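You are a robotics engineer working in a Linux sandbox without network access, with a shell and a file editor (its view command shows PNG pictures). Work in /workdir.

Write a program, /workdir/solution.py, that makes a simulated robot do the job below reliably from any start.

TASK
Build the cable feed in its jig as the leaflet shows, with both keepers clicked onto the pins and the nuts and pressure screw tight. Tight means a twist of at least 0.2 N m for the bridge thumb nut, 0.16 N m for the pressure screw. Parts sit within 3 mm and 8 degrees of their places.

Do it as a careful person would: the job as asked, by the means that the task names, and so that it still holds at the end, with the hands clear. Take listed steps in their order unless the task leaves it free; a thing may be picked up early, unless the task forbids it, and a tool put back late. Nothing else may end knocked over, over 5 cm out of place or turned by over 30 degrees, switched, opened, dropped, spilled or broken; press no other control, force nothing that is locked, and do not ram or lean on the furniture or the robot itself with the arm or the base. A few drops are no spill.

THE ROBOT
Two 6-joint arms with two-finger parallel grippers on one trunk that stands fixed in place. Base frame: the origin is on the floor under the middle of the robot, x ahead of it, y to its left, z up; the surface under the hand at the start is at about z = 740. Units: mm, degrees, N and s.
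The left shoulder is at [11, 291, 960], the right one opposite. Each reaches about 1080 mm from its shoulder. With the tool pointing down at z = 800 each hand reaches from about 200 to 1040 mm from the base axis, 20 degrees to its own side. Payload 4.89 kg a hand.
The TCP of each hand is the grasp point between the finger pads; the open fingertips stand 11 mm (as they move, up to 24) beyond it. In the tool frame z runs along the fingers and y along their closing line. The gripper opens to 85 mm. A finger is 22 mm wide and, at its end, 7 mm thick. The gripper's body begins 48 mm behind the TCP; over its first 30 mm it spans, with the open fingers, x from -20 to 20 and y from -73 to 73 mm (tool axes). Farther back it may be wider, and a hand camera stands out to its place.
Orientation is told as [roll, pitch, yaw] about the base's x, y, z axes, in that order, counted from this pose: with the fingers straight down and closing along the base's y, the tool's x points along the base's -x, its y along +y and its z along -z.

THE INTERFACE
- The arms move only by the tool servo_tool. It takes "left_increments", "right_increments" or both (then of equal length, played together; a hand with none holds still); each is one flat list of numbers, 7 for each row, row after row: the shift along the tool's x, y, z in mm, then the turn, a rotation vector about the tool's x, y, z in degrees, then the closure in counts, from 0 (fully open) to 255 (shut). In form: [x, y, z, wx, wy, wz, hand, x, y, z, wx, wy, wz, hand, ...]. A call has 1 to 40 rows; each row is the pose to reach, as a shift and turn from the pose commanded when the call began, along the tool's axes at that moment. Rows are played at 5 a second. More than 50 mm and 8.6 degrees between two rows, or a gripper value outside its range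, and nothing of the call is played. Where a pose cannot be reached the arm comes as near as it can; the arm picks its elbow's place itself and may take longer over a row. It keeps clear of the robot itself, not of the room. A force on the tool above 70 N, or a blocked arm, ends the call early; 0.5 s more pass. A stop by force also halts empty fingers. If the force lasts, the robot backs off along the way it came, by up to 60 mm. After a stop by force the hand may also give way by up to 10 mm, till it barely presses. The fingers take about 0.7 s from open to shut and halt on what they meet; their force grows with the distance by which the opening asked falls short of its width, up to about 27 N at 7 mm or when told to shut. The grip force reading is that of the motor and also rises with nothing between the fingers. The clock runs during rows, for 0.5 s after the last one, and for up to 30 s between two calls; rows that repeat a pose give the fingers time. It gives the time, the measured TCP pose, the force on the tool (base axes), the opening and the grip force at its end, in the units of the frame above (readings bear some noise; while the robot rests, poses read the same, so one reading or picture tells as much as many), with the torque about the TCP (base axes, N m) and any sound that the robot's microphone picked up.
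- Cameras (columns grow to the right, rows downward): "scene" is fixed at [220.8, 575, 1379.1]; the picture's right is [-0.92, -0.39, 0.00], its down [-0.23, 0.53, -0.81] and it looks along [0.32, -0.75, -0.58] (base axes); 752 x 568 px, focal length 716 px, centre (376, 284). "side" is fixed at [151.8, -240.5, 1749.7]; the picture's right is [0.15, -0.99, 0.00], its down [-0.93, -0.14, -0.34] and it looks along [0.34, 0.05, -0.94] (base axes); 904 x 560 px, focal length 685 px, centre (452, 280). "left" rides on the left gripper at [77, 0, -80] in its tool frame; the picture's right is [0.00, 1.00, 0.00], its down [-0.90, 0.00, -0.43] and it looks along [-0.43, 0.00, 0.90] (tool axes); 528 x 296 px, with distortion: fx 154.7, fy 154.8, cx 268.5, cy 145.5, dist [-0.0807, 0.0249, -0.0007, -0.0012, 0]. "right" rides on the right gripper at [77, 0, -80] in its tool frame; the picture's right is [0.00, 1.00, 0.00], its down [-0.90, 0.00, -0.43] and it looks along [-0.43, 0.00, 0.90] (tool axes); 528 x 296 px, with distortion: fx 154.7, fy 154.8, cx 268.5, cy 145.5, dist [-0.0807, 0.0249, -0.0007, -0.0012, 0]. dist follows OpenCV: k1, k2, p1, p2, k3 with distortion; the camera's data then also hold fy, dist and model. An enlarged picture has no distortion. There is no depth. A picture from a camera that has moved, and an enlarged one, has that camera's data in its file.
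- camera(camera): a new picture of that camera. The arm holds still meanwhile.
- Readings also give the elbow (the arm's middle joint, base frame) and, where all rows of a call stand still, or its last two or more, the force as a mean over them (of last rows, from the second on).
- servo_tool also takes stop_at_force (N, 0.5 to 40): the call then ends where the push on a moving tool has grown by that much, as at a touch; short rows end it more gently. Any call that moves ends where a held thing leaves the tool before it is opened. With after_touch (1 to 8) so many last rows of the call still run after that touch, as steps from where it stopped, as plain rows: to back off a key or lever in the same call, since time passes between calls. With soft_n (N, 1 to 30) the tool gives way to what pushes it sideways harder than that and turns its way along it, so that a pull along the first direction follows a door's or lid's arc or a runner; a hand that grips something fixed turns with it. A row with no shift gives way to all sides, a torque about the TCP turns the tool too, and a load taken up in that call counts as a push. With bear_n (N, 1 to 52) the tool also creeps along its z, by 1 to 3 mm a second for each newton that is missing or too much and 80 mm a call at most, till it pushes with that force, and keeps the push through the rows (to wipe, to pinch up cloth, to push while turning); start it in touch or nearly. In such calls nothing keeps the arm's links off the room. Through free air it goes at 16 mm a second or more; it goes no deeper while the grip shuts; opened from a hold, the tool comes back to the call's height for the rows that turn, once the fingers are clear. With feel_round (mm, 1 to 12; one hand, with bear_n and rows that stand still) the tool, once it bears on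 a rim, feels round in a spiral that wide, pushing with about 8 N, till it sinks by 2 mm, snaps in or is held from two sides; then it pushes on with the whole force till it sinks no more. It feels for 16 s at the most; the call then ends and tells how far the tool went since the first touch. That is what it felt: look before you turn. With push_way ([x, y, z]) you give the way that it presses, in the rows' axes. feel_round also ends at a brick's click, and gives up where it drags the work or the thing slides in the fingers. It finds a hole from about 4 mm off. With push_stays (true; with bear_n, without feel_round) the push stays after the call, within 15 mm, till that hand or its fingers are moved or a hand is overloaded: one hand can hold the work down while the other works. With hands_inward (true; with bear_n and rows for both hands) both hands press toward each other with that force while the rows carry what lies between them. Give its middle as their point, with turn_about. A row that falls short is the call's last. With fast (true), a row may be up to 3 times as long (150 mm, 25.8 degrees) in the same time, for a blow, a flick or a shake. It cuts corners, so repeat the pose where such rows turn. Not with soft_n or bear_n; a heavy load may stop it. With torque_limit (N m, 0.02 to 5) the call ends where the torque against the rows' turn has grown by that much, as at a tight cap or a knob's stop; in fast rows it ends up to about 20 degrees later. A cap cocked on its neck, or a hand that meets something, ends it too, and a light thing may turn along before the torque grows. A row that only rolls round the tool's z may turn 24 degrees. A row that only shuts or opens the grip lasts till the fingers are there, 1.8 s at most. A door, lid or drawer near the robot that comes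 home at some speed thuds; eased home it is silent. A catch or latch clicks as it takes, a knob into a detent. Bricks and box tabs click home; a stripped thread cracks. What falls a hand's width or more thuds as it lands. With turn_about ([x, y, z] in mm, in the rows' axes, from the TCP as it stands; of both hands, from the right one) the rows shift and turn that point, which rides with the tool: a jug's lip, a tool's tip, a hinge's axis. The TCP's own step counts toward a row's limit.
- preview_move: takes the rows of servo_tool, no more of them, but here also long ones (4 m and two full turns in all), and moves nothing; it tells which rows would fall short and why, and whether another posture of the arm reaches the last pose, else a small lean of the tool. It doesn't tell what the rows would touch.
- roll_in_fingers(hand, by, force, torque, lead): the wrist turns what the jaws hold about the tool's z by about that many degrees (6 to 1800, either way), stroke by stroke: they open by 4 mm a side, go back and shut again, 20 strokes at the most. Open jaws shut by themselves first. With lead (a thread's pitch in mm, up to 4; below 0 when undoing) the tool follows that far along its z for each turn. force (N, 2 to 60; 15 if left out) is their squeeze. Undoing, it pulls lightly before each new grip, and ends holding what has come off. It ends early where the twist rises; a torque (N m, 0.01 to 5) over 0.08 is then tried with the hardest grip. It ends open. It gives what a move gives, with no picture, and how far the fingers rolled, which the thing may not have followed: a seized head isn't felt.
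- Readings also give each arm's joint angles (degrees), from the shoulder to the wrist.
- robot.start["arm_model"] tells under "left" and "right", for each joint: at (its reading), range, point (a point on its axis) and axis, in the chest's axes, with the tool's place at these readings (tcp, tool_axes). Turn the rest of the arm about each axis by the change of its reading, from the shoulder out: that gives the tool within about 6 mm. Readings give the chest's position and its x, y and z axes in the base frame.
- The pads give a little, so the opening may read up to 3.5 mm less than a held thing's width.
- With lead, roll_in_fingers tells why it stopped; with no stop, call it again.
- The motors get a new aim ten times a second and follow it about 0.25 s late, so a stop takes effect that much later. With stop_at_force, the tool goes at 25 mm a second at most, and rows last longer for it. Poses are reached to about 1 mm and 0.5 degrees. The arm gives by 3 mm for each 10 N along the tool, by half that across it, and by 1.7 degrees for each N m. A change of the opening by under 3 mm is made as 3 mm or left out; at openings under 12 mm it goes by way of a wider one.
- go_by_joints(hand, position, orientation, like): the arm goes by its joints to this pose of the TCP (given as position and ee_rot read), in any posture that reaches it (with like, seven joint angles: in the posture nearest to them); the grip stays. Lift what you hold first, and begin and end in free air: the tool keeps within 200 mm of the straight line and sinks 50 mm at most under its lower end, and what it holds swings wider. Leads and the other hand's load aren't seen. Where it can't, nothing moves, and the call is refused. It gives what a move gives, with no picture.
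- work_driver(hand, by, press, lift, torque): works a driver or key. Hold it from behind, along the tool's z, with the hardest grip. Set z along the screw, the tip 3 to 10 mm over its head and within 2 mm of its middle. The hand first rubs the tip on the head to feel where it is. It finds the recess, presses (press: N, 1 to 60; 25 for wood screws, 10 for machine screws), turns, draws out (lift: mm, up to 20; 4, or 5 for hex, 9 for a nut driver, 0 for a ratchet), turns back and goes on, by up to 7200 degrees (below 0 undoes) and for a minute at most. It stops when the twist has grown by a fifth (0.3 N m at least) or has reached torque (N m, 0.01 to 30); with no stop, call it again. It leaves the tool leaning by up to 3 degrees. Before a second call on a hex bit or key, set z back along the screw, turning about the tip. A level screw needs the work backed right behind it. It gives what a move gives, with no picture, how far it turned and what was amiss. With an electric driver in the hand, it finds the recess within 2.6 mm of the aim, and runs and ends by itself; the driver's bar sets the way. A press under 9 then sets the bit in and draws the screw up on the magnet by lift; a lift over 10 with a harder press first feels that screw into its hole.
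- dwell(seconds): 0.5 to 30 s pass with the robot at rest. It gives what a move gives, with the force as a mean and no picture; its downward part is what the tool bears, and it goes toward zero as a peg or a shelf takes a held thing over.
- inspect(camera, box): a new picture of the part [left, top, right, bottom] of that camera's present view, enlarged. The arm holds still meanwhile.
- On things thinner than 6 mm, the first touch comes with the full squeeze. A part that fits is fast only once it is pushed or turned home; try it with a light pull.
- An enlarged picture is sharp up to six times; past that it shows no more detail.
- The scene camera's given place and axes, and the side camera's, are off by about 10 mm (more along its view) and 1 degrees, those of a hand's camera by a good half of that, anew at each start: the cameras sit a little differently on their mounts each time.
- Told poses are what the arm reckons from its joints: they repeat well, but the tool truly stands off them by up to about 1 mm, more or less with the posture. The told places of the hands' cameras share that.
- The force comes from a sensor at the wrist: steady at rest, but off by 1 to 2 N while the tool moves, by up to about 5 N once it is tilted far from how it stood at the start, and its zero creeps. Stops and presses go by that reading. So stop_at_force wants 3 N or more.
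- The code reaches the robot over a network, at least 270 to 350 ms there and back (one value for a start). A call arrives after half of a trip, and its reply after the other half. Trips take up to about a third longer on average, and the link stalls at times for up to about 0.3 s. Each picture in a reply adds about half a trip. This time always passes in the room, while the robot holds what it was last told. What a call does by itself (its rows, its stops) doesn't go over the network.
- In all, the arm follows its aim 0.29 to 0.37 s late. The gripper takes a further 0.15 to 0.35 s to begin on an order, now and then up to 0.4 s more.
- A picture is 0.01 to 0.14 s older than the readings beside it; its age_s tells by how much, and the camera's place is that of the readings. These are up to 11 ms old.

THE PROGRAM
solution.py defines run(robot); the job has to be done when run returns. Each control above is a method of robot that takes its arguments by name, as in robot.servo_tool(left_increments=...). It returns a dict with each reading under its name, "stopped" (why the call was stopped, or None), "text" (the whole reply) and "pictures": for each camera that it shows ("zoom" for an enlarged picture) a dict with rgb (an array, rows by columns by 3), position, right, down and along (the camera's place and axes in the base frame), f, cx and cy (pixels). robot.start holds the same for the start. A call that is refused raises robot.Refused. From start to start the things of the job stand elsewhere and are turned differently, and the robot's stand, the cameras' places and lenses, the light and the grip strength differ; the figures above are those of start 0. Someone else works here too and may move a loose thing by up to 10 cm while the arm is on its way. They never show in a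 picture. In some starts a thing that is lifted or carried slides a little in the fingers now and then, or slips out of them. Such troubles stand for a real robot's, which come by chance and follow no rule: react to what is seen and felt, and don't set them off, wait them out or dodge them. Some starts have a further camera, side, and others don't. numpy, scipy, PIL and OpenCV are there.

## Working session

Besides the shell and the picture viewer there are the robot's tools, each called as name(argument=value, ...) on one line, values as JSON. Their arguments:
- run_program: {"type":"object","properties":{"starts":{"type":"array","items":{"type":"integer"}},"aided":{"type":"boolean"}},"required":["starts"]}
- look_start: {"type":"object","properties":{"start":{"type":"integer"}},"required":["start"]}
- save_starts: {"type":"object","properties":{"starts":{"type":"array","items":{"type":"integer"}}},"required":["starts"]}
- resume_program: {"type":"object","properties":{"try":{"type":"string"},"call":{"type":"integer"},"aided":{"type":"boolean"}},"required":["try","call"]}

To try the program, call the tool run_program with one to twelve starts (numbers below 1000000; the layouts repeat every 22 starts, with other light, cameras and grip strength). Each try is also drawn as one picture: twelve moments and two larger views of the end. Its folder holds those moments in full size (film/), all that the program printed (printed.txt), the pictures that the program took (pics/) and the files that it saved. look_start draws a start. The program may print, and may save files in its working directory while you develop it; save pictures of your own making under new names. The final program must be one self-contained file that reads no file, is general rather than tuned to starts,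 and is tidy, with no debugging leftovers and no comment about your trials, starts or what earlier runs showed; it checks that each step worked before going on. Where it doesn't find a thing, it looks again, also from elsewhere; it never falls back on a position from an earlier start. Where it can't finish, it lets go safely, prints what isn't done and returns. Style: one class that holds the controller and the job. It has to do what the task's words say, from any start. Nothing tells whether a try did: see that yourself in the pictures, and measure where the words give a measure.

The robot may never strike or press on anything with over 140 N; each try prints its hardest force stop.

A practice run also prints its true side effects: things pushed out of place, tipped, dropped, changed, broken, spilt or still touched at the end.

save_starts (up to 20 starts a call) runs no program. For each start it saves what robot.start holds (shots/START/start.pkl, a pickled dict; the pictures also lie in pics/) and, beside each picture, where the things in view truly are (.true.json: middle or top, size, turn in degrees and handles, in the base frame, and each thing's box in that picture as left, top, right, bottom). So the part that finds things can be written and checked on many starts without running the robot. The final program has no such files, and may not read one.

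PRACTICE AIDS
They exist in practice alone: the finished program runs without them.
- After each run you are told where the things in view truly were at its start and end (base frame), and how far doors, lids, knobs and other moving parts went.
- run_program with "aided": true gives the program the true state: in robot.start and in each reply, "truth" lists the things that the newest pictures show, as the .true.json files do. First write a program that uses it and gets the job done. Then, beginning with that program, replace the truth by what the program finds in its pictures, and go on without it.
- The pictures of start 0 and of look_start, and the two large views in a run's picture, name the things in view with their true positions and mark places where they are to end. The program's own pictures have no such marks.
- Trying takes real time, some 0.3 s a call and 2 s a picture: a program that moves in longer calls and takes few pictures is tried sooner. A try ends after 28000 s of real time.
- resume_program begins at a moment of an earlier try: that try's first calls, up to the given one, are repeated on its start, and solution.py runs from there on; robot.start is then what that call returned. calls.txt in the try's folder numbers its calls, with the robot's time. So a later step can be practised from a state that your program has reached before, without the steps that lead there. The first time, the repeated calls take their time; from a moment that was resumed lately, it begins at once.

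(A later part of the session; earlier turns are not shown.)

```bash
cd /workdir && ls runs | tail -12 && wc -l src/*.py && awk '/^=== step 18/,/^=== step 19/' runs/022_start52/log.txt | cut -c1-330 | head -70
```

```text
021_start52
021_start55
021_start58
021_start62
022_start45
022_start46
022_start47
022_start50
022_start52
022_start55
022_start58
022_start62
  223 src/a_geom.py
  283 src/b_models.py
  108 src/c_edges.py
  170 src/d_search.py
  239 src/d_spot.py
  174 src/e_plan.py
  712 src/f_class.py
 1909 total
=== step 18 pressure screw call 981 clock 2579.8 real 3499
examine pressure screw -> pressure screw [  -2.89 -298.52   33.75] [-0.01 -0.04  1.  ] 0.91 0.68
plan right fit 0.8 49 [  -2.26 -298.68   50.66    0.54    2.16    0.     29.98]
last look 0.82 0.65 [-0.03  0.35 -0.02] [-0.05  0.02  0.72]
  call 990 right {'stop_at_force': 7} at [  -2.12 -297.95   49.94] off aim [ 0.16  0.35 -0.7 ] F [-0.8  0.1  0.3] w 49.0 | 
clasp pressure screw 35 35.3
DROP pressure screw 40 [  -2.74 -298.13  114.04]
Trouble: the pressure screw slipped out of the fingers.
seated pressure screw 0.26 0.11 [ 0.18  0.04 -0.06] [-0.77 -0.39  5.98]
seated pressure screw 0.29 0.18 [-1.19  0.3   9.41] [-0.25  0.56 -0.05]
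survey 0 [('screw', [36, -392, -10], -1.0, 0.91)]
examine pressure screw -> pressure screw [  36.09 -392.02  -10.  ] [-0.  0. -1.] 0.98 0.69
plan right pass 16.2 22 [  41.36 -389.64   28.27  -18.57   40.99    0.     24.37]
last look 0.9 0.74 [-0.05 -0.07 -0.03] [-0.04  0.04 -0.13]
  call 1027 right {'stop_at_force': 7} at [  40.93 -389.57   28.42] off aim [-0.41  0.13  0.19] F [0.6 0.7 1.1] w 21.7 | 
clasp pressure screw 8 7.2
meeting [-110.    -78.48  247.65   67.5     0.      0.     90.  ] [-110.     16.3   280.65  -67.5     0.      0.     60.  ]
   fits [(0.63, 1.18), (0.61, 1.13), (0.5, 1.02), (0.58, 1.1), (0.58, 1.11), (0.61, 1.12)]
in hand 0.63 [-0.52 -0.37 -0.13] [-0.01  1.35 -0.02]
  call 1037 left {'stop_at_force': 7} at [-109.8   -25.61  263.62] off aim [ 0.42  0.11 -0.5 ] F [1.8 3.3 3.3] w 45.2 | 
clasp pressure screw 35 35.3
twin [  0.    -0.   149.53   0.     0.     0.    -0.  ] room 6.0
watch [  38.43 -140.54  316.28   43.47   11.65    0.    105.  ]
jig seen left 0.75 [ 0.1  -0.15  0.01] [ 0.    0.01 -0.04]
jig seen right 0.76 [ 0.35 -0.46 -0.03] [ 0.   -0.   -0.04]
   fits [(0.55, 1.1), (0.55, 1.07), (0.51, 1.05), (0.56, 1.1), (0.57, 1.12), (0.52, 1.04)]
in hand 0.57 [ 0.52 -0.68 -2.75] [-0.02 -1.08 -0.05]
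carrier seen 0.82 [  0.05  -0.27 111.08] [-0.03 -0.02 -0.07]
  call 1049 left {'stop_at_force': 7} at [  0.67   0.74 170.08] off aim [-0.16  0.32 -0.56] F [ 1.   0.2 -0.2] w 35.3 | 
  call 1050 left {'stop_at_force': 7} at [  0.66   0.46 155.68] off aim [-0.17  0.03 11.54] F [0.8 0.5 0.5] w 35.3 | stopped in row 11 (left hand): the force on the tool changed by as much as was asked; the 
insert [0. 0. 0.] [-0.17  0.03  9.04] [-0.29 -0.13  0.15]
rolled [ 0.53 -0.27  6.74] 179.5247525463592 52.1 : [[1.0, 0.0, 0.0], [0.0, 1.0, 0.0], [0.0, 0.0, 1.0]] | fingers rolled: 1080.0 | strokes: 7
rolled [ 0.03 -0.06  4.74] 179.31994486078597 52.1 : [[1.0, 0.0, 0.0], [0.0, 1.0, 0.0], [0.0, 0.0, 1.0]] | fingers rolled: 900.0 | strokes: 6
rolled [ 0.13 -0.17  4.94] -117.77638442066566 52.1 [1.0, 0.0, 0.0], [0.0, 1.0, 0.0], [0.0, 0.0, 1.0]] | fingers rolled: 130.0 | strokes: 3 | stopped: the twist at the wrist rose to the torque asked for
glide missed [ -0.83  -3.67 181.38] [ 64.15 -69.87 224.46] clock: 2906.3 | left_position: [608.3, -59.6, 938.7] | left_ee_rot: [-1.2, -0.3, 153.8] | left_wrist_force: [1.2, 0.3, -0.5] | left_torque: [-0.06, 0.17, -0.03] | left_width: 52.1 | left_grip_force: 0.0 | left_joint angles: [31.0, 35.5, 0.0, 73.1, 108.2, 91.1, -175.3] | 
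glide missed [ -1.23  -5.07 182.57] [ 64.15 -69.87 224.46] clock: 2907.5 | left_position: [607.9, -61.0, 939.9] | left_ee_rot: [-1.2, -0.3, 153.8] | left_wrist_force: [1.4, 0.2, -0.6] | left_torque: [-0.03, 0.2, -0.02] | left_width: 52.1 | left_grip_force: 0.0 | left_joint angles: [31.1, 35.5, 0.0, 72.8, 108.0, 91.1, -175.2] | l
Trouble: the left hand was held up.
glide missed [ -1.83  -3.97 182.28] [-100.    430.    310.61] clock: 2908.7 | left_position: [607.3, -59.9, 939.6] | left_ee_rot: [-1.2, -0.3, 153.8] | left_wrist_force: [1.2, 0.3, -0.3] | left_torque: [-0.05, 0.16, -0.02] | left_width: 52.1 | left_grip_force: 0.1 | left_joint angles: [31.0, 35.4, 0.0, 73.1, 108.1, 91.1, -175.2]
glide missed [ -2.23  -3.27 182.48] [-100.    430.    310.61] clock: 2909.8 | left_position: [606.9, -59.2, 939.8] | left_ee_rot: [-1.2, -0.3, 153.8] | left_wrist_force: [1.6, 0.2, -0.3] | left_torque: [-0.03, 0.21, 0.0] | left_width: 52.1 | left_grip_force: 0.1 | left_joint angles: [31.0, 35.3, 0.0, 73.3, 108.2, 91.1, -175.2] |
Trouble: the left hand was held up.
glide missed [ -3.83  -2.97 183.28] [-100.    430.    310.61] clock: 2910.9 | left_position: [605.3, -58.9, 940.6] | left_ee_rot: [-1.2, -0.3, 153.8] | left_wrist_force: [1.4, 0.1, -0.1] | left_torque: [-0.01, 0.2, -0.01] | left_width: 52.1 | left_grip_force: 0.1 | left_joint angles: [31.0, 35.0, 0.0, 73.5, 108.2, 91.1, -175.2] 
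glide missed [ -4.33  -2.37 183.48] [-100.    430.    310.61] clock: 2912.1 | left_position: [604.8, -58.3, 940.8] | left_ee_rot: [-1.6, 0.0, 153.8] | left_wrist_force: [1.3, 0.1, -0.1] | left_torque: [-0.02, 0.17, -0.02] | left_width: 52.1 | left_grip_force: 0.1 | left_joint angles: [31.2, 34.9, 0.0, 73.8, 108.5, 91.6, -175.0] 
Trouble: the left hand was held up.
glide missed [ -5.02  -1.47 183.88] [-100.    430.    310.61] clock: 2913.2 | left_position: [604.1, -57.4, 941.2] | left_ee_rot: [-1.6, 0.0, 153.3] | left_wrist_force: [1.6, 0.2, -0.2] | left_torque: [0.0, 0.21, -0.01] | left_width: 52.1 | left_grip_force: 0.1 | left_joint angles: [31.1, 34.7, 0.0, 74.0, 108.6, 91.6, -175.5] | 
glide missed [ -5.42  -0.97 184.28] [-100.    430.    310.61] clock: 2914.4 | left_position: [603.7, -56.9, 941.6] | left_ee_rot: [-1.6, 0.0, 153.3] | left_wrist_force: [1.2, 0.4, -0.2] | left_torque: [-0.06, 0.15, -0.02] | left_width: 52.1 | left_grip_force: 0.1 | left_joint angles: [31.1, 34.6, 0.0, 74.2, 108.6, 91.6, -175.6] 
Trouble: the left hand was held up.
glide missed [ -7.22  -0.66 184.38] [-100.    430.    310.61] clock: 2915.5 | left_position: [601.9, -56.6, 941.7] | left_ee_rot: [-2.3, -0.3, 153.3] | left_wrist_force: [1.7, 0.1, -0.3] | left_torque: [-0.02, 0.22, 0.01] | left_width: 52.1 | left_grip_force: 0.0 | left_joint angles: [31.4, 34.6, 0.0, 74.0, 108.2, 92.3, -175.3] 
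glide missed [ -7.62   0.14 185.38] [-100.    430.    310.61] clock: 2916.6 | left_position: [601.5, -55.8, 942.7] | left_ee_rot: [-2.3, -0.2, 153.3] | left_wrist_force: [1.5, 0.1, 0.1] | left_torque: [0.01, 0.19, -0.01] | left_width: 52.1 | left_grip_force: 0.0 | left_joint angles: [31.4, 34.4, 0.0, 74.2, 108.2, 92.2, -175.3] |
Trouble: the left hand was held up.
glide missed [ -8.02   0.74 185.48] [-100.    430.    310.61] clock: 2917.8 | left_position: [601.1, -55.2, 942.8] | left_ee_rot: [-2.3, -0.3, 153.3] | left_wrist_force: [1.2, 0.5, -0.1] | left_torque: [-0.07, 0.15, -0.01] | left_width: 52.1 | left_grip_force: 0.1 | left_joint angles: [31.3, 34.3, 0.0, 74.4, 108.3, 92.2, -175.4]
glide missed [ -9.92   1.04 186.49] [-100.    430.    310.61] clock: 2919.0 | left_position: [599.2, -54.9, 943.8] | left_ee_rot: [-2.3, -0.2, 153.3] | left_wrist_force: [1.2, 0.4, -0.5] | left_torque: [-0.07, 0.17, -0.01] | left_width: 52.1 | left_grip_force: 0.1 | left_joint angles: [31.4, 34.1, 0.0, 74.6, 108.2, 92.2, -175.3]
Trouble: the left hand was held up.
glide missed [-10.22   2.14 186.59] [-100.    430.    310.61] clock: 2920.1 | left_position: [598.9, -53.8, 943.9] | left_ee_rot: [-2.7, 0.0, 153.3] | left_wrist_force: [1.3, 0.1, -0.3] | left_torque: [-0.01, 0.18, -0.01] | left_width: 52.1 | left_grip_force: 0.1 | left_joint angles: [31.5, 33.9, 0.0, 74.9, 108.6, 92.7, -175.2] 
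glide missed [-11.02   2.74 187.39] [-100.    430.    310.61] clock: 2921.3 | left_position: [598.1, -53.2, 944.7] | left_ee_rot: [-2.7, 0.0, 153.3] | left_wrist_force: [1.2, -0.1, -0.6] | left_torque: [0.03, 0.15, 0.0] | left_width: 52.1 | left_grip_force: 0.0 | left_joint angles: [31.5, 33.7, 0.0, 75.1, 108.6, 92.7, -175.2] | 
Trouble: the left hand was held up.
Traceback (most recent call last):
  File "solution.py", line 2010, in run
    j.step(kind,seat)
    ~~~~~~^^^^^^^^^^^
  File "solution.py", line 1868, in step
    raise RuntimeError(f"the {kind.name} could not be fitted")
RuntimeError: the pressure screw could not be fitted

glide missed [-12.42   2.74 187.69] [-100.    430.    310.61] clock: 2922.4 | left_position: [596.7, -53.2, 945.0] | left_ee_rot: [-2.7, 0.0, 153.3] | left_wrist_force: [1.5, 0.1, -0.4] | left_torque: [-0.01, 0.2, -0.01] | left_width: 52.1 | left_grip_force: 0.1 | left_joint angles: [31.5, 33.6, 0.0, 75.3, 108.7, 92.7, -175.2] |
glide missed [-13.02   3.54 187.69] [-100.    430.    310.61] clock: 2923.6 | left_position: [596.1, -52.4, 945.0] | left_ee_rot: [-3.3, -0.3, 152.8] | left_wrist_force: [0.9, 0.0, -0.2] | left_torque: [0.0, 0.12, 0.0] | left_width: 52.1 | left_grip_force: 0.1 | left_joint angles: [31.7, 33.6, 0.0, 75.1, 108.2, 93.3, -175.5] | l
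Trouble: the left hand was held up.
```

```bash
cd /workdir && cat src/f_class.py | sed -n 1,420p
```

```text
ATTEMPTS = 8
LOOKING_SLACK = 60.0
CLICKS = {"snap", "click"}
MARGINS = (1.5, 1.5, 1.5, 1.5, 1.25, 1.12)
PROBES = [turn(Z * bearing)[:2, 0] * radius for radius, bearings in
          ((0, [0]), (0.9, (0, 180, 60, 240, 120, 300)), (1.8, range(30, 360, 40))) for bearing in bearings]


def counts_for(width):
    return int(np.clip(round((85.2 - width) * 3), 0, 255))


def placed(parts):
    return [(part.kind.body, part.pose) for part in parts]


def without(parts, part):
    return [other for other in parts if other is not part]


def is_home(part, seat):
    off = np.maximum(part.pose[:3, 3] - seat[:3, 3], (-np.inf, -np.inf, 0))
    askew = angle(part.pose[:3, 2], Z) if part.kind.twist else alike(part.kind, part.pose, seat)
    return np.linalg.norm(off) < 2.4 and askew < 6


class CableFeed:
    """Builds the cable feed with two arms and their cameras. A step that goes wrong raises RuntimeError."""

    def __init__(self, robot):
        self.robot, self.reply = robot, robot.start
        self.troubles = RuntimeError, ValueError, robot.Refused
        self.left, self.right = self.hands = [self.new_hand("left", 1), self.new_hand("right", -1)]
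        self.loose, self.fitted, self.heard = [], [], set()
        self.heights = heights_of(np.zeros((len(GRID_X), len(GRID_Y))))

    def new_hand(self, name, side):
        """What is known of a hand: base takes its readings to the jig's frame, lens mends its camera's told pose."""
        hand = Record(name=name, side=side, base=np.eye(4), lens=np.eye(4), counts=0, wood=None, load=None,
                      parked=False, settled=3, optics=self.robot.start["pictures"][name])
        hand.aim = self.told(hand)
        hand.mount = inverse(hand.aim) @ make_view(hand.optics).told
        return hand

    # ------------------------------------------------------------ readings and motion

    def read(self, hand, what):
        return np.array(self.reply[f"{hand.name}_{what}"], float)

    def told(self, hand):
        return pose(self.read(hand, "position"),
                    Rotation.from_euler("xyz", self.read(hand, "ee_rot"), degrees=True).as_matrix() @ DOWN)

    def tool(self, hand):
        return hand.base @ self.told(hand)

    def aimed(self, hand):
        return hand.base @ hand.aim

    def width(self, hand):
        return float(self.read(hand, "width"))

    def other(self, hand):
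        return self.left if hand is self.right else self.right

    def nearer(self, T):
        return self.left if T[1, 3] > 0 else self.right

    def holder(self):
        return next((hand for hand in self.hands if hand.load), None)

    def command(self, control, **arguments):
        self.reply = getattr(self.robot, control)(**arguments)
        report = " ".join(line for line in self.reply["text"].splitlines() if line.startswith("heard"))
        self.heard |= {sound for sound in (*CLICKS, "pop") if sound in report}

    def rows(self, hand, poses):
        steps = [inverse(self.aimed(hand)) @ T for T in poses]
        return {f"{hand.name}_increments": [float(n) for T in steps for n in (*T[:3, 3], *turn_of(T), hand.counts)]}

    def lose_track(self, hand):
        hand.aim, hand.settled = self.told(hand), 0

    def track(self, hand):
        """In free air, draws the pose that the hand is thought to aim at toward the one that it reads."""
        error = inverse(hand.aim) @ self.told(hand)
        if np.linalg.norm(error[:3, 3]) > 1.5:
            hand.settled = 0
        hand.settled = min(hand.settled + 1, 4)
        hand.aim = hand.aim @ nudge(np.r_[error[:3, 3], turn_of(error)] / hand.settled)

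    def play(self, hand, poses, **options):
        """Runs the tool through poses; False if the robot stopped on the way."""
        hand.parked = False
        for first in range(0, len(poses), 40):
            batch = poses[first:first + 40]
            self.command("servo_tool", **self.rows(hand, batch), **options)
            hand.aim = inverse(hand.base) @ batch[-1]
            self.trace(hand, options)  # DEV
            if self.reply["stopped"]:
                self.lose_track(hand)
                return False
        return True

    def move(self, hand, goal, stride=35, **options):
        return self.play(hand, between(self.aimed(hand), goal, stride), **options)

    def glide(self, hand, poses, slack=3, **options):
        """Runs through poses in free air, where nothing should stop the hand or take its load."""
        for _ in range(2):
            arrived = self.play(hand, poses, **options)
            self.check_load(hand)
            self.track(hand)
            if arrived and gap(self.tool(hand), poses[-1])[0] < slack:
                return
            print("glide missed", self.tool(hand)[:3, 3], poses[-1][:3, 3], self.reply["text"].replace("\n", " | ")[:700])  # DEV
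            if not arrived:
                break
            poses = between(self.aimed(hand), poses[-1], 15)
        raise RuntimeError(f"the {hand.name} hand was held up")

    def ease(self, hand):
        """Gives way by as much as the arm is strained, so that it barely presses."""
        R = self.told(hand)[:3, :3]
        force = R.T @ self.read(hand, "wrist_force")
        if np.linalg.norm(force) > 3:
            self.play(hand, [self.aimed(hand) @ pose(force * (0.15, 0.15, 0.3))] * 2)
        self.lose_track(hand)

    def route(self, hand, start, goal):
        """Poses from start to goal by way of a height at which the hand and its load pass over everything."""
        points = gripper(round(self.width(hand))).skin[::5]
        if hand.load:
            points = np.vstack([points, carry(hand.load.grip, hand.load.kind.body.skin[::5])])

        def raised(T):
            there = carry(T, points)
            lack = np.maximum(TRAVEL_Z, height_at(self.heights, there) + 20) - there[:, 2]
            return shifted(T, Z * max(0, lack.max()))

        over = [raised(T) for T in between(raised(start), raised(goal), 32, 7)]
        rise = between(start, raised(start), 25) if gap(start, raised(start))[0] > 0 else []
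        fall = between(over[-1], goal, 18) if gap(goal, over[-1])[0] > 0 else []
        return rise + rise[-1:] + over + over[-1:] + fall

    def travel(self, hand, goal, slack=3):
        self.glide(hand, self.route(hand, self.aimed(hand), goal), slack)

    def reaches(self, hand, poses):
        picks = sorted({*np.linspace(0, len(poses) - 1, 30).astype(int)})
        text = self.robot.preview_move(**self.rows(hand, [poses[i] for i in picks]))["text"]
        print("preview", text.replace("\n", " | ")[:400]) if "hand would fall short" in text else 0  # DEV
        return "hand would fall short" not in text

    def set_jaws(self, hand, width):
        hand.counts = counts_for(width)
        self.play(hand, [self.aimed(hand)] * 2)

    def park(self, hand):
        if not hand.parked:
            self.travel(hand, upright((-100, hand.side * 430, 300)))
            hand.parked = True

    # ------------------------------------------------------------ looking

    def look(self, hand, point, span):
        """An enlarged picture from the hand's camera that takes in about `span` mm round a point."""
        optics = hand.optics
        ahead = carry(inverse(self.tool(hand) @ hand.mount @ hand.lens), point)
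        slope = ahead[:2] / max(ahead[2], 1)
        square = slope @ slope
        bend = 1 + optics["dist"][0] * square + optics["dist"][1] * square ** 2
        size = np.array(optics["rgb"].shape[1::-1])
        half = size / 2 / np.clip(size[1] * max(ahead[2], 1) / (optics["f"] * span), 1, 6)
        middle = np.clip((optics["cx"], optics["cy"]) + optics["f"] * bend * slope, half, size - half)
        box = [int(round(n)) for n in (*(middle - half), *(middle + half))]
        view = make_view(self.robot.inspect(camera=hand.name, box=box)["pictures"]["zoom"])
        view.eye, view.wood, view.point = hand.base @ view.told @ hand.lens, hand.wood, np.array(point, float)
        view.hand = gripper(round(self.width(hand))).jaws, self.tool(hand)
        return view

    def viewpoint(self, hand, point, away, yaw=0.0, pitch=0.0):
        """The tool pose from which the camera sees a point straight ahead, clear of the fingers."""
        R = turn(Z * yaw) @ turn(Y * pitch) @ DOWN
        sight = R @ hand.mount[:3, :3] @ unit((0, -0.2, 1))
        return pose(point - away * sight - R @ hand.mount[:3, 3], R)

    def find_bench(self, hand):
        """Finds the board from high up and takes the jig's frame from it, roughly."""
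        hand.base = np.eye(4)
        for x, y, yaw in ((520, 0, 0), (440, 120, 15), (620, 120, -15)):
            spot = np.array([x, hand.side * y, BOARD_HEIGHT])
            self.move(hand, self.viewpoint(hand, spot, 450, yaw, 10))
            board = find_board(self.look(hand, spot, 740))
            if board:
                hand.base, hand.wood = inverse(board.pose), board.wood
                return
        raise RuntimeError("the board is not in sight")

    def calibrate(self, hand):
        """Looks at the jig from several sides to learn where it stands and how the camera sits on the hand."""
        for lap in range(3):
            views, jigs = [], []
            for away, yaw, pitch in ((300, 0, 10), (240, 0, -15), (230, 0, 30), (250, 90, 0), (260, -90, 0),
                                     (230, 50, 25), (330, -45, -10)):
                self.move(hand, self.viewpoint(hand, 40 * Z, away + 25 * lap, yaw * (1 - lap / 5), pitch - 6 * lap))
                self.track(hand)
                view = self.look(hand, 40 * Z, 216 + 30 * lap)
                T, found = find_jig(view)
                if found > 0.6 - 0.05 * lap:
                    views.append(view)
                    jigs.append(T)
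            lens, T, found = reconcile(views, jigs) if len(views) > 3 else (None, None, 0)
            print("calib", hand.name, len(views), round(found, 2), lens is not None and (lens[:3, 3], turn_of(lens), (inverse(hand.base) @ T)[:3, 3]))  # DEV
            if found > 0.62 - 0.04 * lap:
                hand.lens, hand.base = lens, inverse(T) @ hand.base
                return
        raise RuntimeError("the jig is not clearly in sight")

    # ------------------------------------------------------------ finding the parts

    def survey(self, lap=0):
        """Looks the bench over for all the parts that are not fitted yet, from other places in each round."""
        views = []
        for hand in sorted(self.hands, key=lambda hand: hand.parked):
            self.park(self.other(hand))
            hand.counts = 0
            for x, y in ((-100, 90), (-100, 290), (80, 290), (80, 90)):
                spot = np.array([x, hand.side * y, 0.0])
                start = spot + (-45 * (lap % 2), hand.side * 55 * (lap % 3), 0)
                self.travel(hand, self.viewpoint(hand, start, 340 + 30 * lap, 0, 5), LOOKING_SLACK)
                views.append(self.look(hand, start + Y * hand.side * (20 if y < 200 else -20), 340 + 70 * lap))
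        wanted = [kind for kind, _ in STEPS[len(self.fitted):]]
        self.loose, taken = take_stock(views, wanted, self.fitted, 0.6 - 0.06 * lap)
        self.heights = heights_of(taken)
        print("survey", lap, [(p.kind.name.split()[1], p.pose[:3, 3].round().astype(int).tolist(), round(p.pose[2, 2], 1), round(p.score, 2)) for p in self.loose])  # DEV

    def examine(self, part):
        """Looks at a loose part closely from two sides; notes and gives what lies there, or None."""
        hand, spot, views = self.nearer(part.pose), part.pose[:3, 3], []
        self.park(self.other(hand))
        for offset in ((0, -90, 0), (-50, 90, 0)):
            self.travel(hand, shifted(self.viewpoint(hand, spot, 270), offset), LOOKING_SLACK)
            views.append(self.look(hand, spot, 60 + 1.9 * part.kind.radius))
        group = next(group for group in LOOKALIKES if part.kind in group)
        finds = [recognise(views, kind, spot[:2], 9, 0.6, [part.pose] * (kind is part.kind)) for kind in group]
        if likeliest(finds).score < 0.75:
            finds += [recognise(views, kind, spot[:2], 9, 0.6, propped=True) for kind in group]
        find = polish(views, likeliest(finds))
        print("examine", part.kind.name, "->", find.kind.name, find.pose[:3, 3], find.pose[2, :3], round(find.score, 2), round(find.found, 2))  # DEV
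        self.loose = without(self.loose, part)
        if find.score < 0.62 or find.found < 0.45:
            return None
        self.loose.append(find)
        return find

    def locate(self, kind):
        """A loose part of a kind, closely looked at."""
        for lap in range(4):
            for part in sorted((p for p in self.loose if p.kind is kind), key=lambda part: abs(part.pose[1, 3])):
                find = self.examine(part)
                if find and find.kind is kind:
                    return find
            if lap < 3:
                self.survey(lap)
        raise RuntimeError(f"no {kind.name} is in sight")

    # ------------------------------------------------------------ taking the parts

    def obstacles(self, but=None):
        return FIXTURES + placed(without(self.loose + self.fitted, but))

    def check_load(self, hand):
        if hand.load and self.width(hand) < max(hand.load.width - 4.5, 1.2):
            name, hand.load = hand.load.kind.name, None
            raise RuntimeError(f"the {name} slipped out of the fingers")

    def clasp(self, hand, kind, hold, grip):
        """Shuts the fingers on a part and makes sure that they have it."""
        self.set_jaws(hand, 0)
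        print("clasp", kind.name, hold.width, self.width(hand))  # DEV
        if not max(hold.width - 4, 1.2) < self.width(hand) < hold.width + 2.5:
            self.set_jaws(hand, hold.width + 12)
            self.move(hand, backed(self.aimed(hand), STAND_OFF), 10)
            raise RuntimeError(f"the fingers missed the {kind.name}")
        hand.load = Record(kind=kind, grip=grip, width=hold.width, chances=2 * hold.fits)

    def reach_for(self, hand, kind, goal):
        if not self.move(hand, goal, 5, stop_at_force=7):
            self.move(hand, backed(goal, STAND_OFF), 10)
            raise RuntimeError(f"something was in the way to the {kind.name}")

    def grasp(self, hand, part, plan):
        """Shuts a hand on a part as planned, after a last look from just over it."""
        kind, hand.counts = part.kind, counts_for(plan.opening)
        self.park(self.other(hand))
        self.travel(hand, backed(plan.tool, STAND_OFF))
        view, screens = self.look(hand, part.pose[:3, 3], 35 + 1.8 * kind.radius), self.obstacles(part)
        seen = finds_of([view], kind, [part.pose], 5, 0.45, [view.hand, *screens])[0]
        T, found = refine([view], kind.body, seen.pose, [2, 2, 0.3, 0.4, 0.4, 3], FINE, screens)
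        print("last look", round(seen.score, 2), round(found, 2), T[:3, 3] - part.pose[:3, 3], turn_of(T @ inverse(part.pose)))  # DEV
        self.sketch(view, (kind.body, T))  # DEV
        if found < 0.4:
            raise RuntimeError(f"the {kind.name} is no longer where it was")
        grip = inverse(plan.tool) @ part.pose
        goal = spun_like(kind, T, part.pose) @ inverse(grip)
        self.move(hand, backed(goal, STAND_OFF - 10))
        self.reach_for(hand, kind, goal)
        self.clasp(hand, kind, plan.hold, grip)
        self.loose = without(self.loose, part)

    def sight_load(self, hand, corrections=(np.eye(4), np.eye(4))):
        """Measures with both hands' cameras how a part sits in the fingers; corrections mend the cameras' poses."""
        load, tool = hand.load, self.tool(hand)
        expected = tool @ load.grip
        views = [self.look(eye, expected[:3, 3], 34 + 1.7 * load.kind.radius) for eye in (hand, self.other(hand))]
        for view, correction in zip(views, corrections):
            view.eye = correction @ view.eye
        screens = [(gripper(round(load.width)).screen, tool)] + FIXTURES + placed(self.fitted)
        find = in_fingers(views, load, tool, screens)
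        grip = inverse(tool) @ find.pose  # DEV
        print("in hand", round(find.found, 2), grip[:3, 3] - load.grip[:3, 3], turn_of(grip @ inverse(load.grip)))  # DEV
        for view in views: self.sketch(view, (load.kind.body, find.pose), screens=screens)  # DEV
        if find.found < 0.4:
            load.chances = 0
            raise RuntimeError(f"the {load.kind.name} lies badly in the fingers")
        load.grip = inverse(tool) @ find.pose

    def watch(self, hand):
        """Takes the other hand to where its camera adds the most to what this hand's camera sees of its part."""
        watcher, load, tool = self.other(hand), hand.load, self.tool(hand)
        T, holding, screens = tool @ load.grip, gripper(round(load.width)), FIXTURES + placed(self.fitted)
        own = insight(load.kind.body, T, tool @ hand.mount, [(holding.screen, tool), *screens])

        def doubt(place):
            added = insight(load.kind.body, T, place @ watcher.mount, [(holding, tool), *screens])
            return np.trace(np.linalg.inv(own + added))

        watcher.counts = 0
        places = [self.viewpoint(watcher, T[:3, 3], 300, -watcher.side * yaw, pitch)
                  for yaw in (105, 85, 60, 35) for pitch in (-45, -30)]
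        for place in sorted(places, key=doubt):
            way = self.route(watcher, self.aimed(watcher), place)
            if room_for(place, 85, [(holding, tool)], self.heights) > 5 and self.reaches(watcher, way):
                print("watch", attitude(place))  # DEV
                return self.glide(watcher, way)
        raise RuntimeError(f"the {load.kind.name} cannot be seen in the fingers")

    def hand_over(self, giver):
        """Passes the part to the other hand, which takes it the way it is to be fitted."""
        taker, kind = self.other(giver), giver.load.kind
        for hold, relative, offer in meetings(kind, giver.load.grip, giver.load.width, giver.side):
            wait, afar = (backed(offer @ relative, STAND_OFF + more) for more in (0, 70))
            way = self.route(taker, self.aimed(taker), afar) + between(afar, wait, 15)
            if (self.reaches(giver, self.route(giver, self.aimed(giver), offer))
                    and self.reaches(taker, way + [offer @ relative])):
                break
        else:
            raise RuntimeError(f"the {kind.name} cannot be passed on")
        print("meeting", attitude(offer), attitude(wait))  # DEV
        self.travel(giver, offer)
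        taker.counts = counts_for(hold.width + 10)
        self.glide(taker, way)
        self.check_load(giver)
        grip = inverse(relative) @ giver.load.grip
        self.sight_load(giver)
        goal = self.tool(giver) @ giver.load.grip @ inverse(grip)
        self.move(taker, backed(goal, STAND_OFF - 10))
        self.reach_for(taker, kind, goal)
        self.clasp(taker, kind, hold, grip)
        width, giver.load = giver.load.width, None
        self.set_jaws(giver, width + 9)
        self.glide(giver, between(offer, backed(offer, 40), 10) + between(backed(offer, 40), backed(offer, 120), 30))
        self.park(giver)
        self.check_load(taker)
        return taker

    def set_down(self, hand):
        """Lays the hand's part on a free spot, as it rests most readily, and lets go of it."""
        load = hand.load
        self.park(self.other(hand))
        spot = free_spot(load.kind, self.obstacles() + PIN_LANE, self.heights, hand.side)
        goal = laying_pose(load, spot, self.obstacles() + FLOORS, self.heights)
        self.travel(hand, shifted(goal, (10 + load.kind.radius / 2) * Z))
        self.move(hand, shifted(goal, -3 * Z), 1.5, stop_at_force=4)
        print("set down", spot, attitude(goal), (goal @ load.grip)[2, :3], self.tool(hand)[:3, 3] - goal[:3, 3])  # DEV
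        self.loose.append(Record(kind=load.kind, pose=goal @ load.grip))
        self.let_go(hand)

    def let_go(self, hand):
        self.ease(hand)
        width, hand.load = hand.load.width, None
        self.set_jaws(hand, max(width + 9, self.width(hand)))
        self.glide(hand, between(self.aimed(hand), backed(self.aimed(hand), 30), 10))

    def choose_grasp(self, part, purposes):
        """The hand, the plan and the first of the purposes for which a part can be got at."""
        near = self.nearer(part.pose)
        for hand, purpose in itertools.product((near, self.other(near)), purposes):
            for plan in plan_grasps(part, purpose, hand.side, self.obstacles(part) + FLOORS, self.heights)[:6]:
                way = self.route(hand, self.aimed(hand), backed(plan.tool, STAND_OFF))
                if self.reaches(hand, way + [plan.tool]):
                    print("plan", hand.name, purpose, round(plan.cost, 1), plan.opening, attitude(plan.tool))  # DEV
                    return hand, plan, purpose
        raise RuntimeError(f"the {part.kind.name} cannot be got at")

    def pick_up(self, part, purposes):
        """Lifts a loose part; gives the hand and the first of the purposes that it could be taken for."""
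        hand, plan, purpose = self.choose_grasp(part, purposes)
        self.grasp(hand, part, plan)
        self.glide(hand, between(self.aimed(hand), shifted(self.aimed(hand), 24 * Z), 8))
        return hand, purpose

    def clear_lane(self):
        """Lays aside the loose parts that lie where the hand has to pass with a pin."""
        for part in [p for p in self.loose if clearance(carry(p.pose, p.kind.body.skin), PIN_LANE) < 3]:
            find = self.examine(part)
            if find is None:
```

```bash
cd /workdir && cat src/f_class.py | sed -n 420,712p
```

```text
            if find is None:
                raise RuntimeError(f"the {part.kind.name} is no longer where it was")
            self.set_down(self.pick_up(find, ("fit", "shift"))[0])

    def take(self, kind):
        """Gets a part of a kind into a hand, held the way it is to be fitted; gives that hand."""
        if kind is PIN:
            self.clear_lane()
        for _ in range(3):
            hand, purpose = self.pick_up(self.locate(kind), ("fit", "pass", "shift"))
            if purpose != "shift":
                return hand if purpose == "fit" else self.hand_over(hand)
            self.set_down(hand)
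        raise RuntimeError(f"the {kind.name} cannot be taken the right way")

    # ------------------------------------------------------------ fitting the parts

    def best_twin(self, hand, seat):
        """Of the poses that are the same to the part in its seat, the one that suits the hand best."""
        load, kind = hand.load, hand.load.kind
        tools = seat @ kind.twins @ inverse(load.grip)
        leans, yaws = leans_and_yaws(tools)
        costs = leans / 8 + np.abs(yaws) / 60 + 100 * (np.abs(yaws) > 115) + 0.5 * tools[:, 1, 0] * np.sign(seat[1, 3])
        rooms = {i: room_for(shifted(tools[i], -kind.way * kind.drop), load.width + 9, self.obstacles(), self.heights)
                 for i in np.argsort(costs)[:8]}
        best = min(rooms, key=lambda i: costs[i] - min(rooms[i], 2))
        print("twin", attitude(tools[best]), "room", round(rooms[best], 1))  # DEV
        return kind.twins[best]

    def sight_jig(self, hand, seat, screens):
        """Looks at the jig round a seat; gives the view and the jig's pose as this hand finds it from here."""
        view = self.look(hand, (*seat[:2, 3] / 2, max(seat[2, 3] * 0.8, 45)), 150)
        T, found = refine([view], JIG, np.eye(4), [1.2, 1.2, 0.3, 0.1, 0.1, 0.3], FINE, screens + placed(self.fitted))
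        print("jig seen", hand.name, round(found, 2), T[:3, 3], turn_of(T))  # DEV
        self.sketch(view, (JIG, T), screens=screens + placed(self.fitted))  # DEV
        return view, T if found > 0.4 else np.eye(4)

    def align(self, hand, home):
        """Measures the held part and its seat with both cameras; gives the tool pose that seats the part."""
        load, kind = hand.load, hand.load.kind
        self.watch(hand)
        held = [(gripper(round(load.width)).screen, self.tool(hand)), (kind.body, self.tool(hand) @ load.grip)]
        (near, T), (far, theirs) = (self.sight_jig(looker, home, held) for looker in (hand, self.other(hand)))
        far.eye = T @ inverse(theirs) @ far.eye
        self.sight_load(hand, (np.eye(4), T @ inverse(theirs)))
        for part in self.fitted:
            if part.kind is CARRIERS.get(kind.name):
                screens = held + FIXTURES + placed(without(self.fitted, part))
                slack = [1.5, 1.5, 0.3, 0.3, 0.3, 1.5]
                own, found = refine([near, far], part.kind.body, T @ part.pose, slack, FINE, screens)
                print("carrier seen", round(found, 2), own[:3, 3], turn_of(own))  # DEV
                T = own @ inverse(part.kind.seats[0]) if found > 0.4 else T
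        return T @ home @ inverse(load.grip)

    def line_up(self, hand, seat):
        """Sets the part close before its seat, measuring anew if it has slid; gives the tool pose that seats it."""
        load, kind = hand.load, hand.load.kind
        home = seat @ self.best_twin(hand, seat)
        for _ in range(3):
            grip, waiting = load.grip, shifted(home @ inverse(load.grip), -kind.way * (kind.hover + 6))
            if np.greater(gap(self.tool(hand), waiting), (25, 30)).any():
                self.park(self.other(hand))
                self.travel(hand, waiting)
            else:
                self.glide(hand, between(self.aimed(hand), waiting, 4), stop_at_force=7)
            goal = self.align(hand, home)
            if np.less(gap(grip, load.grip), (3.5, 5)).all():
                break
        self.glide(hand, between(self.aimed(hand), shifted(goal, -kind.way * (kind.hover - 3)), 4), stop_at_force=7)
        return goal

    def take_again(self, part, seat):
        """Takes hold of a part that is not home and sets it straight; gives the hand and its pose that seats it."""
        hand, plan, _ = self.choose_grasp(part, ("fit",))
        self.grasp(hand, part, plan)
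        home = pose(seat[:3, 3], part.pose[:3, :3]) if part.kind.twist else spun_like(part.kind, seat, part.pose)
        goal = home @ inverse(hand.load.grip)
        self.move(hand, shifted(goal, -part.kind.way * self.shortfall(hand, goal)), 1, stop_at_force=10)
        return hand, goal

    def shortfall(self, hand, goal):
        return float((goal[:3, 3] - self.tool(hand)[:3, 3]) @ hand.load.kind.way)

    def press(self, hand, force, rows, **options):
        """Bears on the part along its way with a force."""
        way = self.aimed(hand)[:3, :3].T @ hand.load.kind.way
        self.play(hand, [self.aimed(hand)] * rows, bear_n=force, push_way=[float(n) for n in way], **options)
        self.ease(hand)
        self.check_load(hand)

    def back_out(self, hand, goal, trouble):
        """Draws the part out of its seat again and gives up on this go."""
        hand.load.chances -= 1
        self.move(hand, shifted(goal, -hand.load.kind.way * hand.load.kind.hover), 4)
        raise RuntimeError(trouble)

    def insert(self, hand, goal):
        """Slides the part in as far as it goes freely; where it is caught too soon, tries the spots round about."""
        kind, target, least = hand.load.kind, goal, np.inf
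        across = np.array([np.cross(kind.way, Y), Y])
        for _ in range(28):
            self.move(hand, shifted(target, -kind.way * (kind.drop or -2.5)), 2, stop_at_force=7)
            self.check_load(hand)
            if kind is GUIDE and self.shortfall(hand, goal) > kind.drop + 2:
                self.press(hand, 6, 3, feel_round=2.5)
            short = self.shortfall(hand, goal)
            print("insert", (target - goal)[:3, 3], self.tool(hand)[:3, 3] - goal[:3, 3], turn_of(self.tool(hand) @ inverse(goal)))  # DEV
            if np.linalg.norm(across @ (self.tool(hand) - goal)[:3, 3]) > 4.5:
                break
            if short < kind.drop + kind.catch + 2:
                return
            if short < least - 3:
                least, reached = short, self.tool(hand)[:3, 3] + kind.way * short
                targets = [pose(reached + probe @ across, goal[:3, :3]) for probe in PROBES[target is goal:]]
            if not targets:
                break
            target = targets.pop(0)
            self.play(hand, [shifted(self.aimed(hand), -2.5 * kind.way), shifted(target, -(short + 2.5) * kind.way)])
        self.back_out(hand, goal, f"the {kind.name} does not go in")

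    def push_through(self, hand, goal):
        """Pushes a pin on through its roller till its head meets the wall."""
        for force in (14, 14, 18, None):
            if self.shortfall(hand, goal) < 1:
                return
            if force is None:
                self.back_out(hand, goal, "the axle pin sticks")
            self.press(hand, force, 8 + int(self.shortfall(hand, goal) / 2))
            print("pushed", force, self.tool(hand)[:3, 3] - goal[:3, 3])  # DEV

    def click_on(self, hand, goal):
        """Presses a keeper down on its pin till it snaps."""
        for force in (18, 28, 38, None):
            if self.heard & CLICKS:
                return
            if force is None:
                self.back_out(hand, goal, "the pin keeper does not click")
            self.press(hand, force, 10)
            print("pressed", force, self.tool(hand)[:3, 3] - goal[:3, 3])  # DEV

    def tighten(self, hand, goal):
        """Turns a nut or the screw till the wrist feels its twist, and unwinds the wrist; False if it never does."""
        load, wrist = hand.load, self.read(hand, "joint angles")[-1]
        self.ease(hand)
        self.park(self.other(hand))
        for margin in MARGINS:
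            self.command("roll_in_fingers", hand=hand.name, by=1800, lead=PITCH, torque=margin * load.kind.twist)
            self.lose_track(hand)
            print("rolled", self.tool(hand)[:3, 3] - goal[:3, 3], attitude(self.tool(hand))[6], self.width(hand), self.reply["text"].split("chest axes")[-1].replace("\n", " | ")[-150:])  # DEV
            if self.reply["stopped"]:
                break
        tight = "torque asked for" in (self.reply["stopped"] or "")
        self.set_jaws(hand, max(load.width + 13, self.width(hand)))
        wound = self.read(hand, "joint angles")[-1] - wrist
        self.play(hand, [self.aimed(hand) @ spin(Z * by) for by in np.linspace(0, -wound, 18)])
        return tight

    def put_in(self, hand, goal):
        """Works the hand's part home and lets go of it."""
        kind, self.heard = hand.load.kind, self.heard - CLICKS
        self.insert(hand, goal)
        if kind is PIN:
            self.push_through(hand, goal)
        if kind is KEEPER:
            self.click_on(hand, goal)
        secure = not kind.twist or self.tighten(hand, goal)
        self.let_go(hand)
        if not secure:
            raise RuntimeError(f"the {kind.name} is not tight")

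    def jog_yoke(self):
        """Circles the yoke about its place, so that a bushing on it drops into its hole; gives the hand."""
        yoke = next(part for part in self.fitted if part.kind is YOKE)
        hand, plan, _ = self.choose_grasp(yoke, ("fit",))
        self.grasp(hand, yoke, plan)
        goal = yoke.pose @ inverse(hand.load.grip)
        self.play(hand, [shifted(goal, turn(Z * 36 * k) @ X * min(1.4, (36 - k) / 18)) for k in range(37)])
        self.let_go(hand)
        return hand

    def secure_keepers(self):
        """Presses the keepers down again with shut fingertips, after one was heard to pop off its pin."""
        self.heard.remove("pop")
        for keeper in [part for part in self.fitted if part.kind is KEEPER]:
            hand, home = self.nearer(keeper.pose), keeper.pose @ pose((7, 0, 19.5 + finger_reach(0)), DOWN)
            self.park(self.other(hand))
            hand.counts = counts_for(0)
            self.travel(hand, backed(home, 18))
            self.move(hand, home, 2, stop_at_force=7)
            self.play(hand, [self.aimed(hand)] * 10, bear_n=28)
            self.ease(hand)
            proud = (self.tool(hand) - home)[2, 3]
            print("secured", proud)  # DEV
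            self.move(hand, backed(home, 18), 4)
            if abs(proud) > 2.5:
                raise RuntimeError("a pin keeper has come off its pin")

    def check_seat(self, hand, kind, seat):
        """Looks at a seat from two sides; gives the part that is in it or on the way into it, or None."""
        views, screens = [], FIXTURES + placed(self.fitted)
        self.park(self.other(hand))
        for offset in ((30, -70, 0), (-30, 70, 0)):
            place = self.viewpoint(hand, seat[:3, 3], 290 - 0.85 * seat[2, 3])
            self.travel(hand, shifted(place, offset), LOOKING_SLACK)
            views.append(self.look(hand, seat[:3, 3], 45 + 1.6 * kind.radius))
        seats = [seat @ spin(Z * by) for by in range(0, 60 if kind is SCREW else 1, 6)]
        lane = [shifted(T, -kind.way * out) for T in seats for out in range(0, kind.hover, 2)]
        finds = []
        for poses, reach, favour in ((seats, 0, 0.08), (lane, 2, 0)):
            lead = finds_of(views, kind, poses, reach, 0.4, screens)[0]
            T, found = refine(views, kind.body, lead.pose, [2, 2, 2, 3, 3, 3], (2, *FINE), screens)
            finds.append(finds_of(views, kind, [T], 0, 0.4, screens)[0])
            print("seated", kind.name, round(found, 2), round(finds[-1].score, 2), T[:3, 3] - seat[:3, 3], turn_of(T))  # DEV
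            finds[-1].score += found + favour
        part = likeliest(finds)
        for view in views: self.sketch(view, (kind.body, part.pose), screens=screens)  # DEV
        return part if part.score > 1.0 else None

    # ------------------------------------------------------------ the job

    def attempt(self, kind, seat, first):
        """One go at fitting a part, from whatever state the last go has left."""
        holder, part = self.holder(), None
        if holder and not (holder.load.chances and holder.load.kind is kind):
            self.set_down(holder)
        elif not holder and not first:
            part = self.check_seat(self.nearer(seat), kind, seat)
            if part is None:
                self.survey()
            elif is_home(part, seat) and not kind.twist:
                return
        if part is None:
            hand = self.holder() or self.take(kind)
            self.put_in(hand, self.line_up(hand, seat))
        elif kind is BUSHING and gap(part.pose, seat)[0] < kind.catch + 2:
            hand = self.jog_yoke()
        else:
            hand, goal = self.take_again(part, seat)
            self.put_in(hand, goal)
        part = self.check_seat(hand, kind, seat)
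        if part is None or not is_home(part, seat):
            raise RuntimeError(f"the {kind.name} is not in its place")

    def step(self, kind, seat):
        for count in range(ATTEMPTS):
            try:
                self.attempt(kind, seat, count == 0)
                break
            except self.troubles as trouble:
                print(f"Trouble: {trouble}.")
        else:
            raise RuntimeError(f"the {kind.name} could not be fitted")
        self.fitted.append(Record(kind=kind, pose=seat))
        if "pop" in self.heard:
            self.secure_keepers()

    def prepare(self):
        """Finds the jig with each hand in turn, the other keeping to its own side, and then finds the parts."""
        self.move(self.right, upright((450, -350, 1060)))
        for hand, other in itertools.permutations(self.hands):
            self.find_bench(hand)
            if not other.parked:
                other.base = hand.base
                self.park(other)
            self.calibrate(hand)
            self.park(hand)
        self.survey()

    def withdraw(self):
        """Lays down whatever the hands still hold and takes them clear of the work."""
        for hand in sorted(self.hands, key=lambda hand: hand.load is None):
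            try:
                if hand.load:
                    self.set_down(hand)
                if hand.wood is not None:
                    self.park(hand)
            except self.troubles as trouble:
                print(f"Trouble: {trouble}.")

    def build(self):
        try:
            self.prepare()
            for kind, seat in STEPS:
                self.step(kind, seat)
            print("The cable feed is built.")
        except self.troubles as trouble:
            names = ", ".join(kind.name for kind, _ in STEPS[len(self.fitted):])
            print(f"Stopped: {trouble}. Not fitted: {names}.")
        self.withdraw()


def run(robot):
    CableFeed(robot).build()
```

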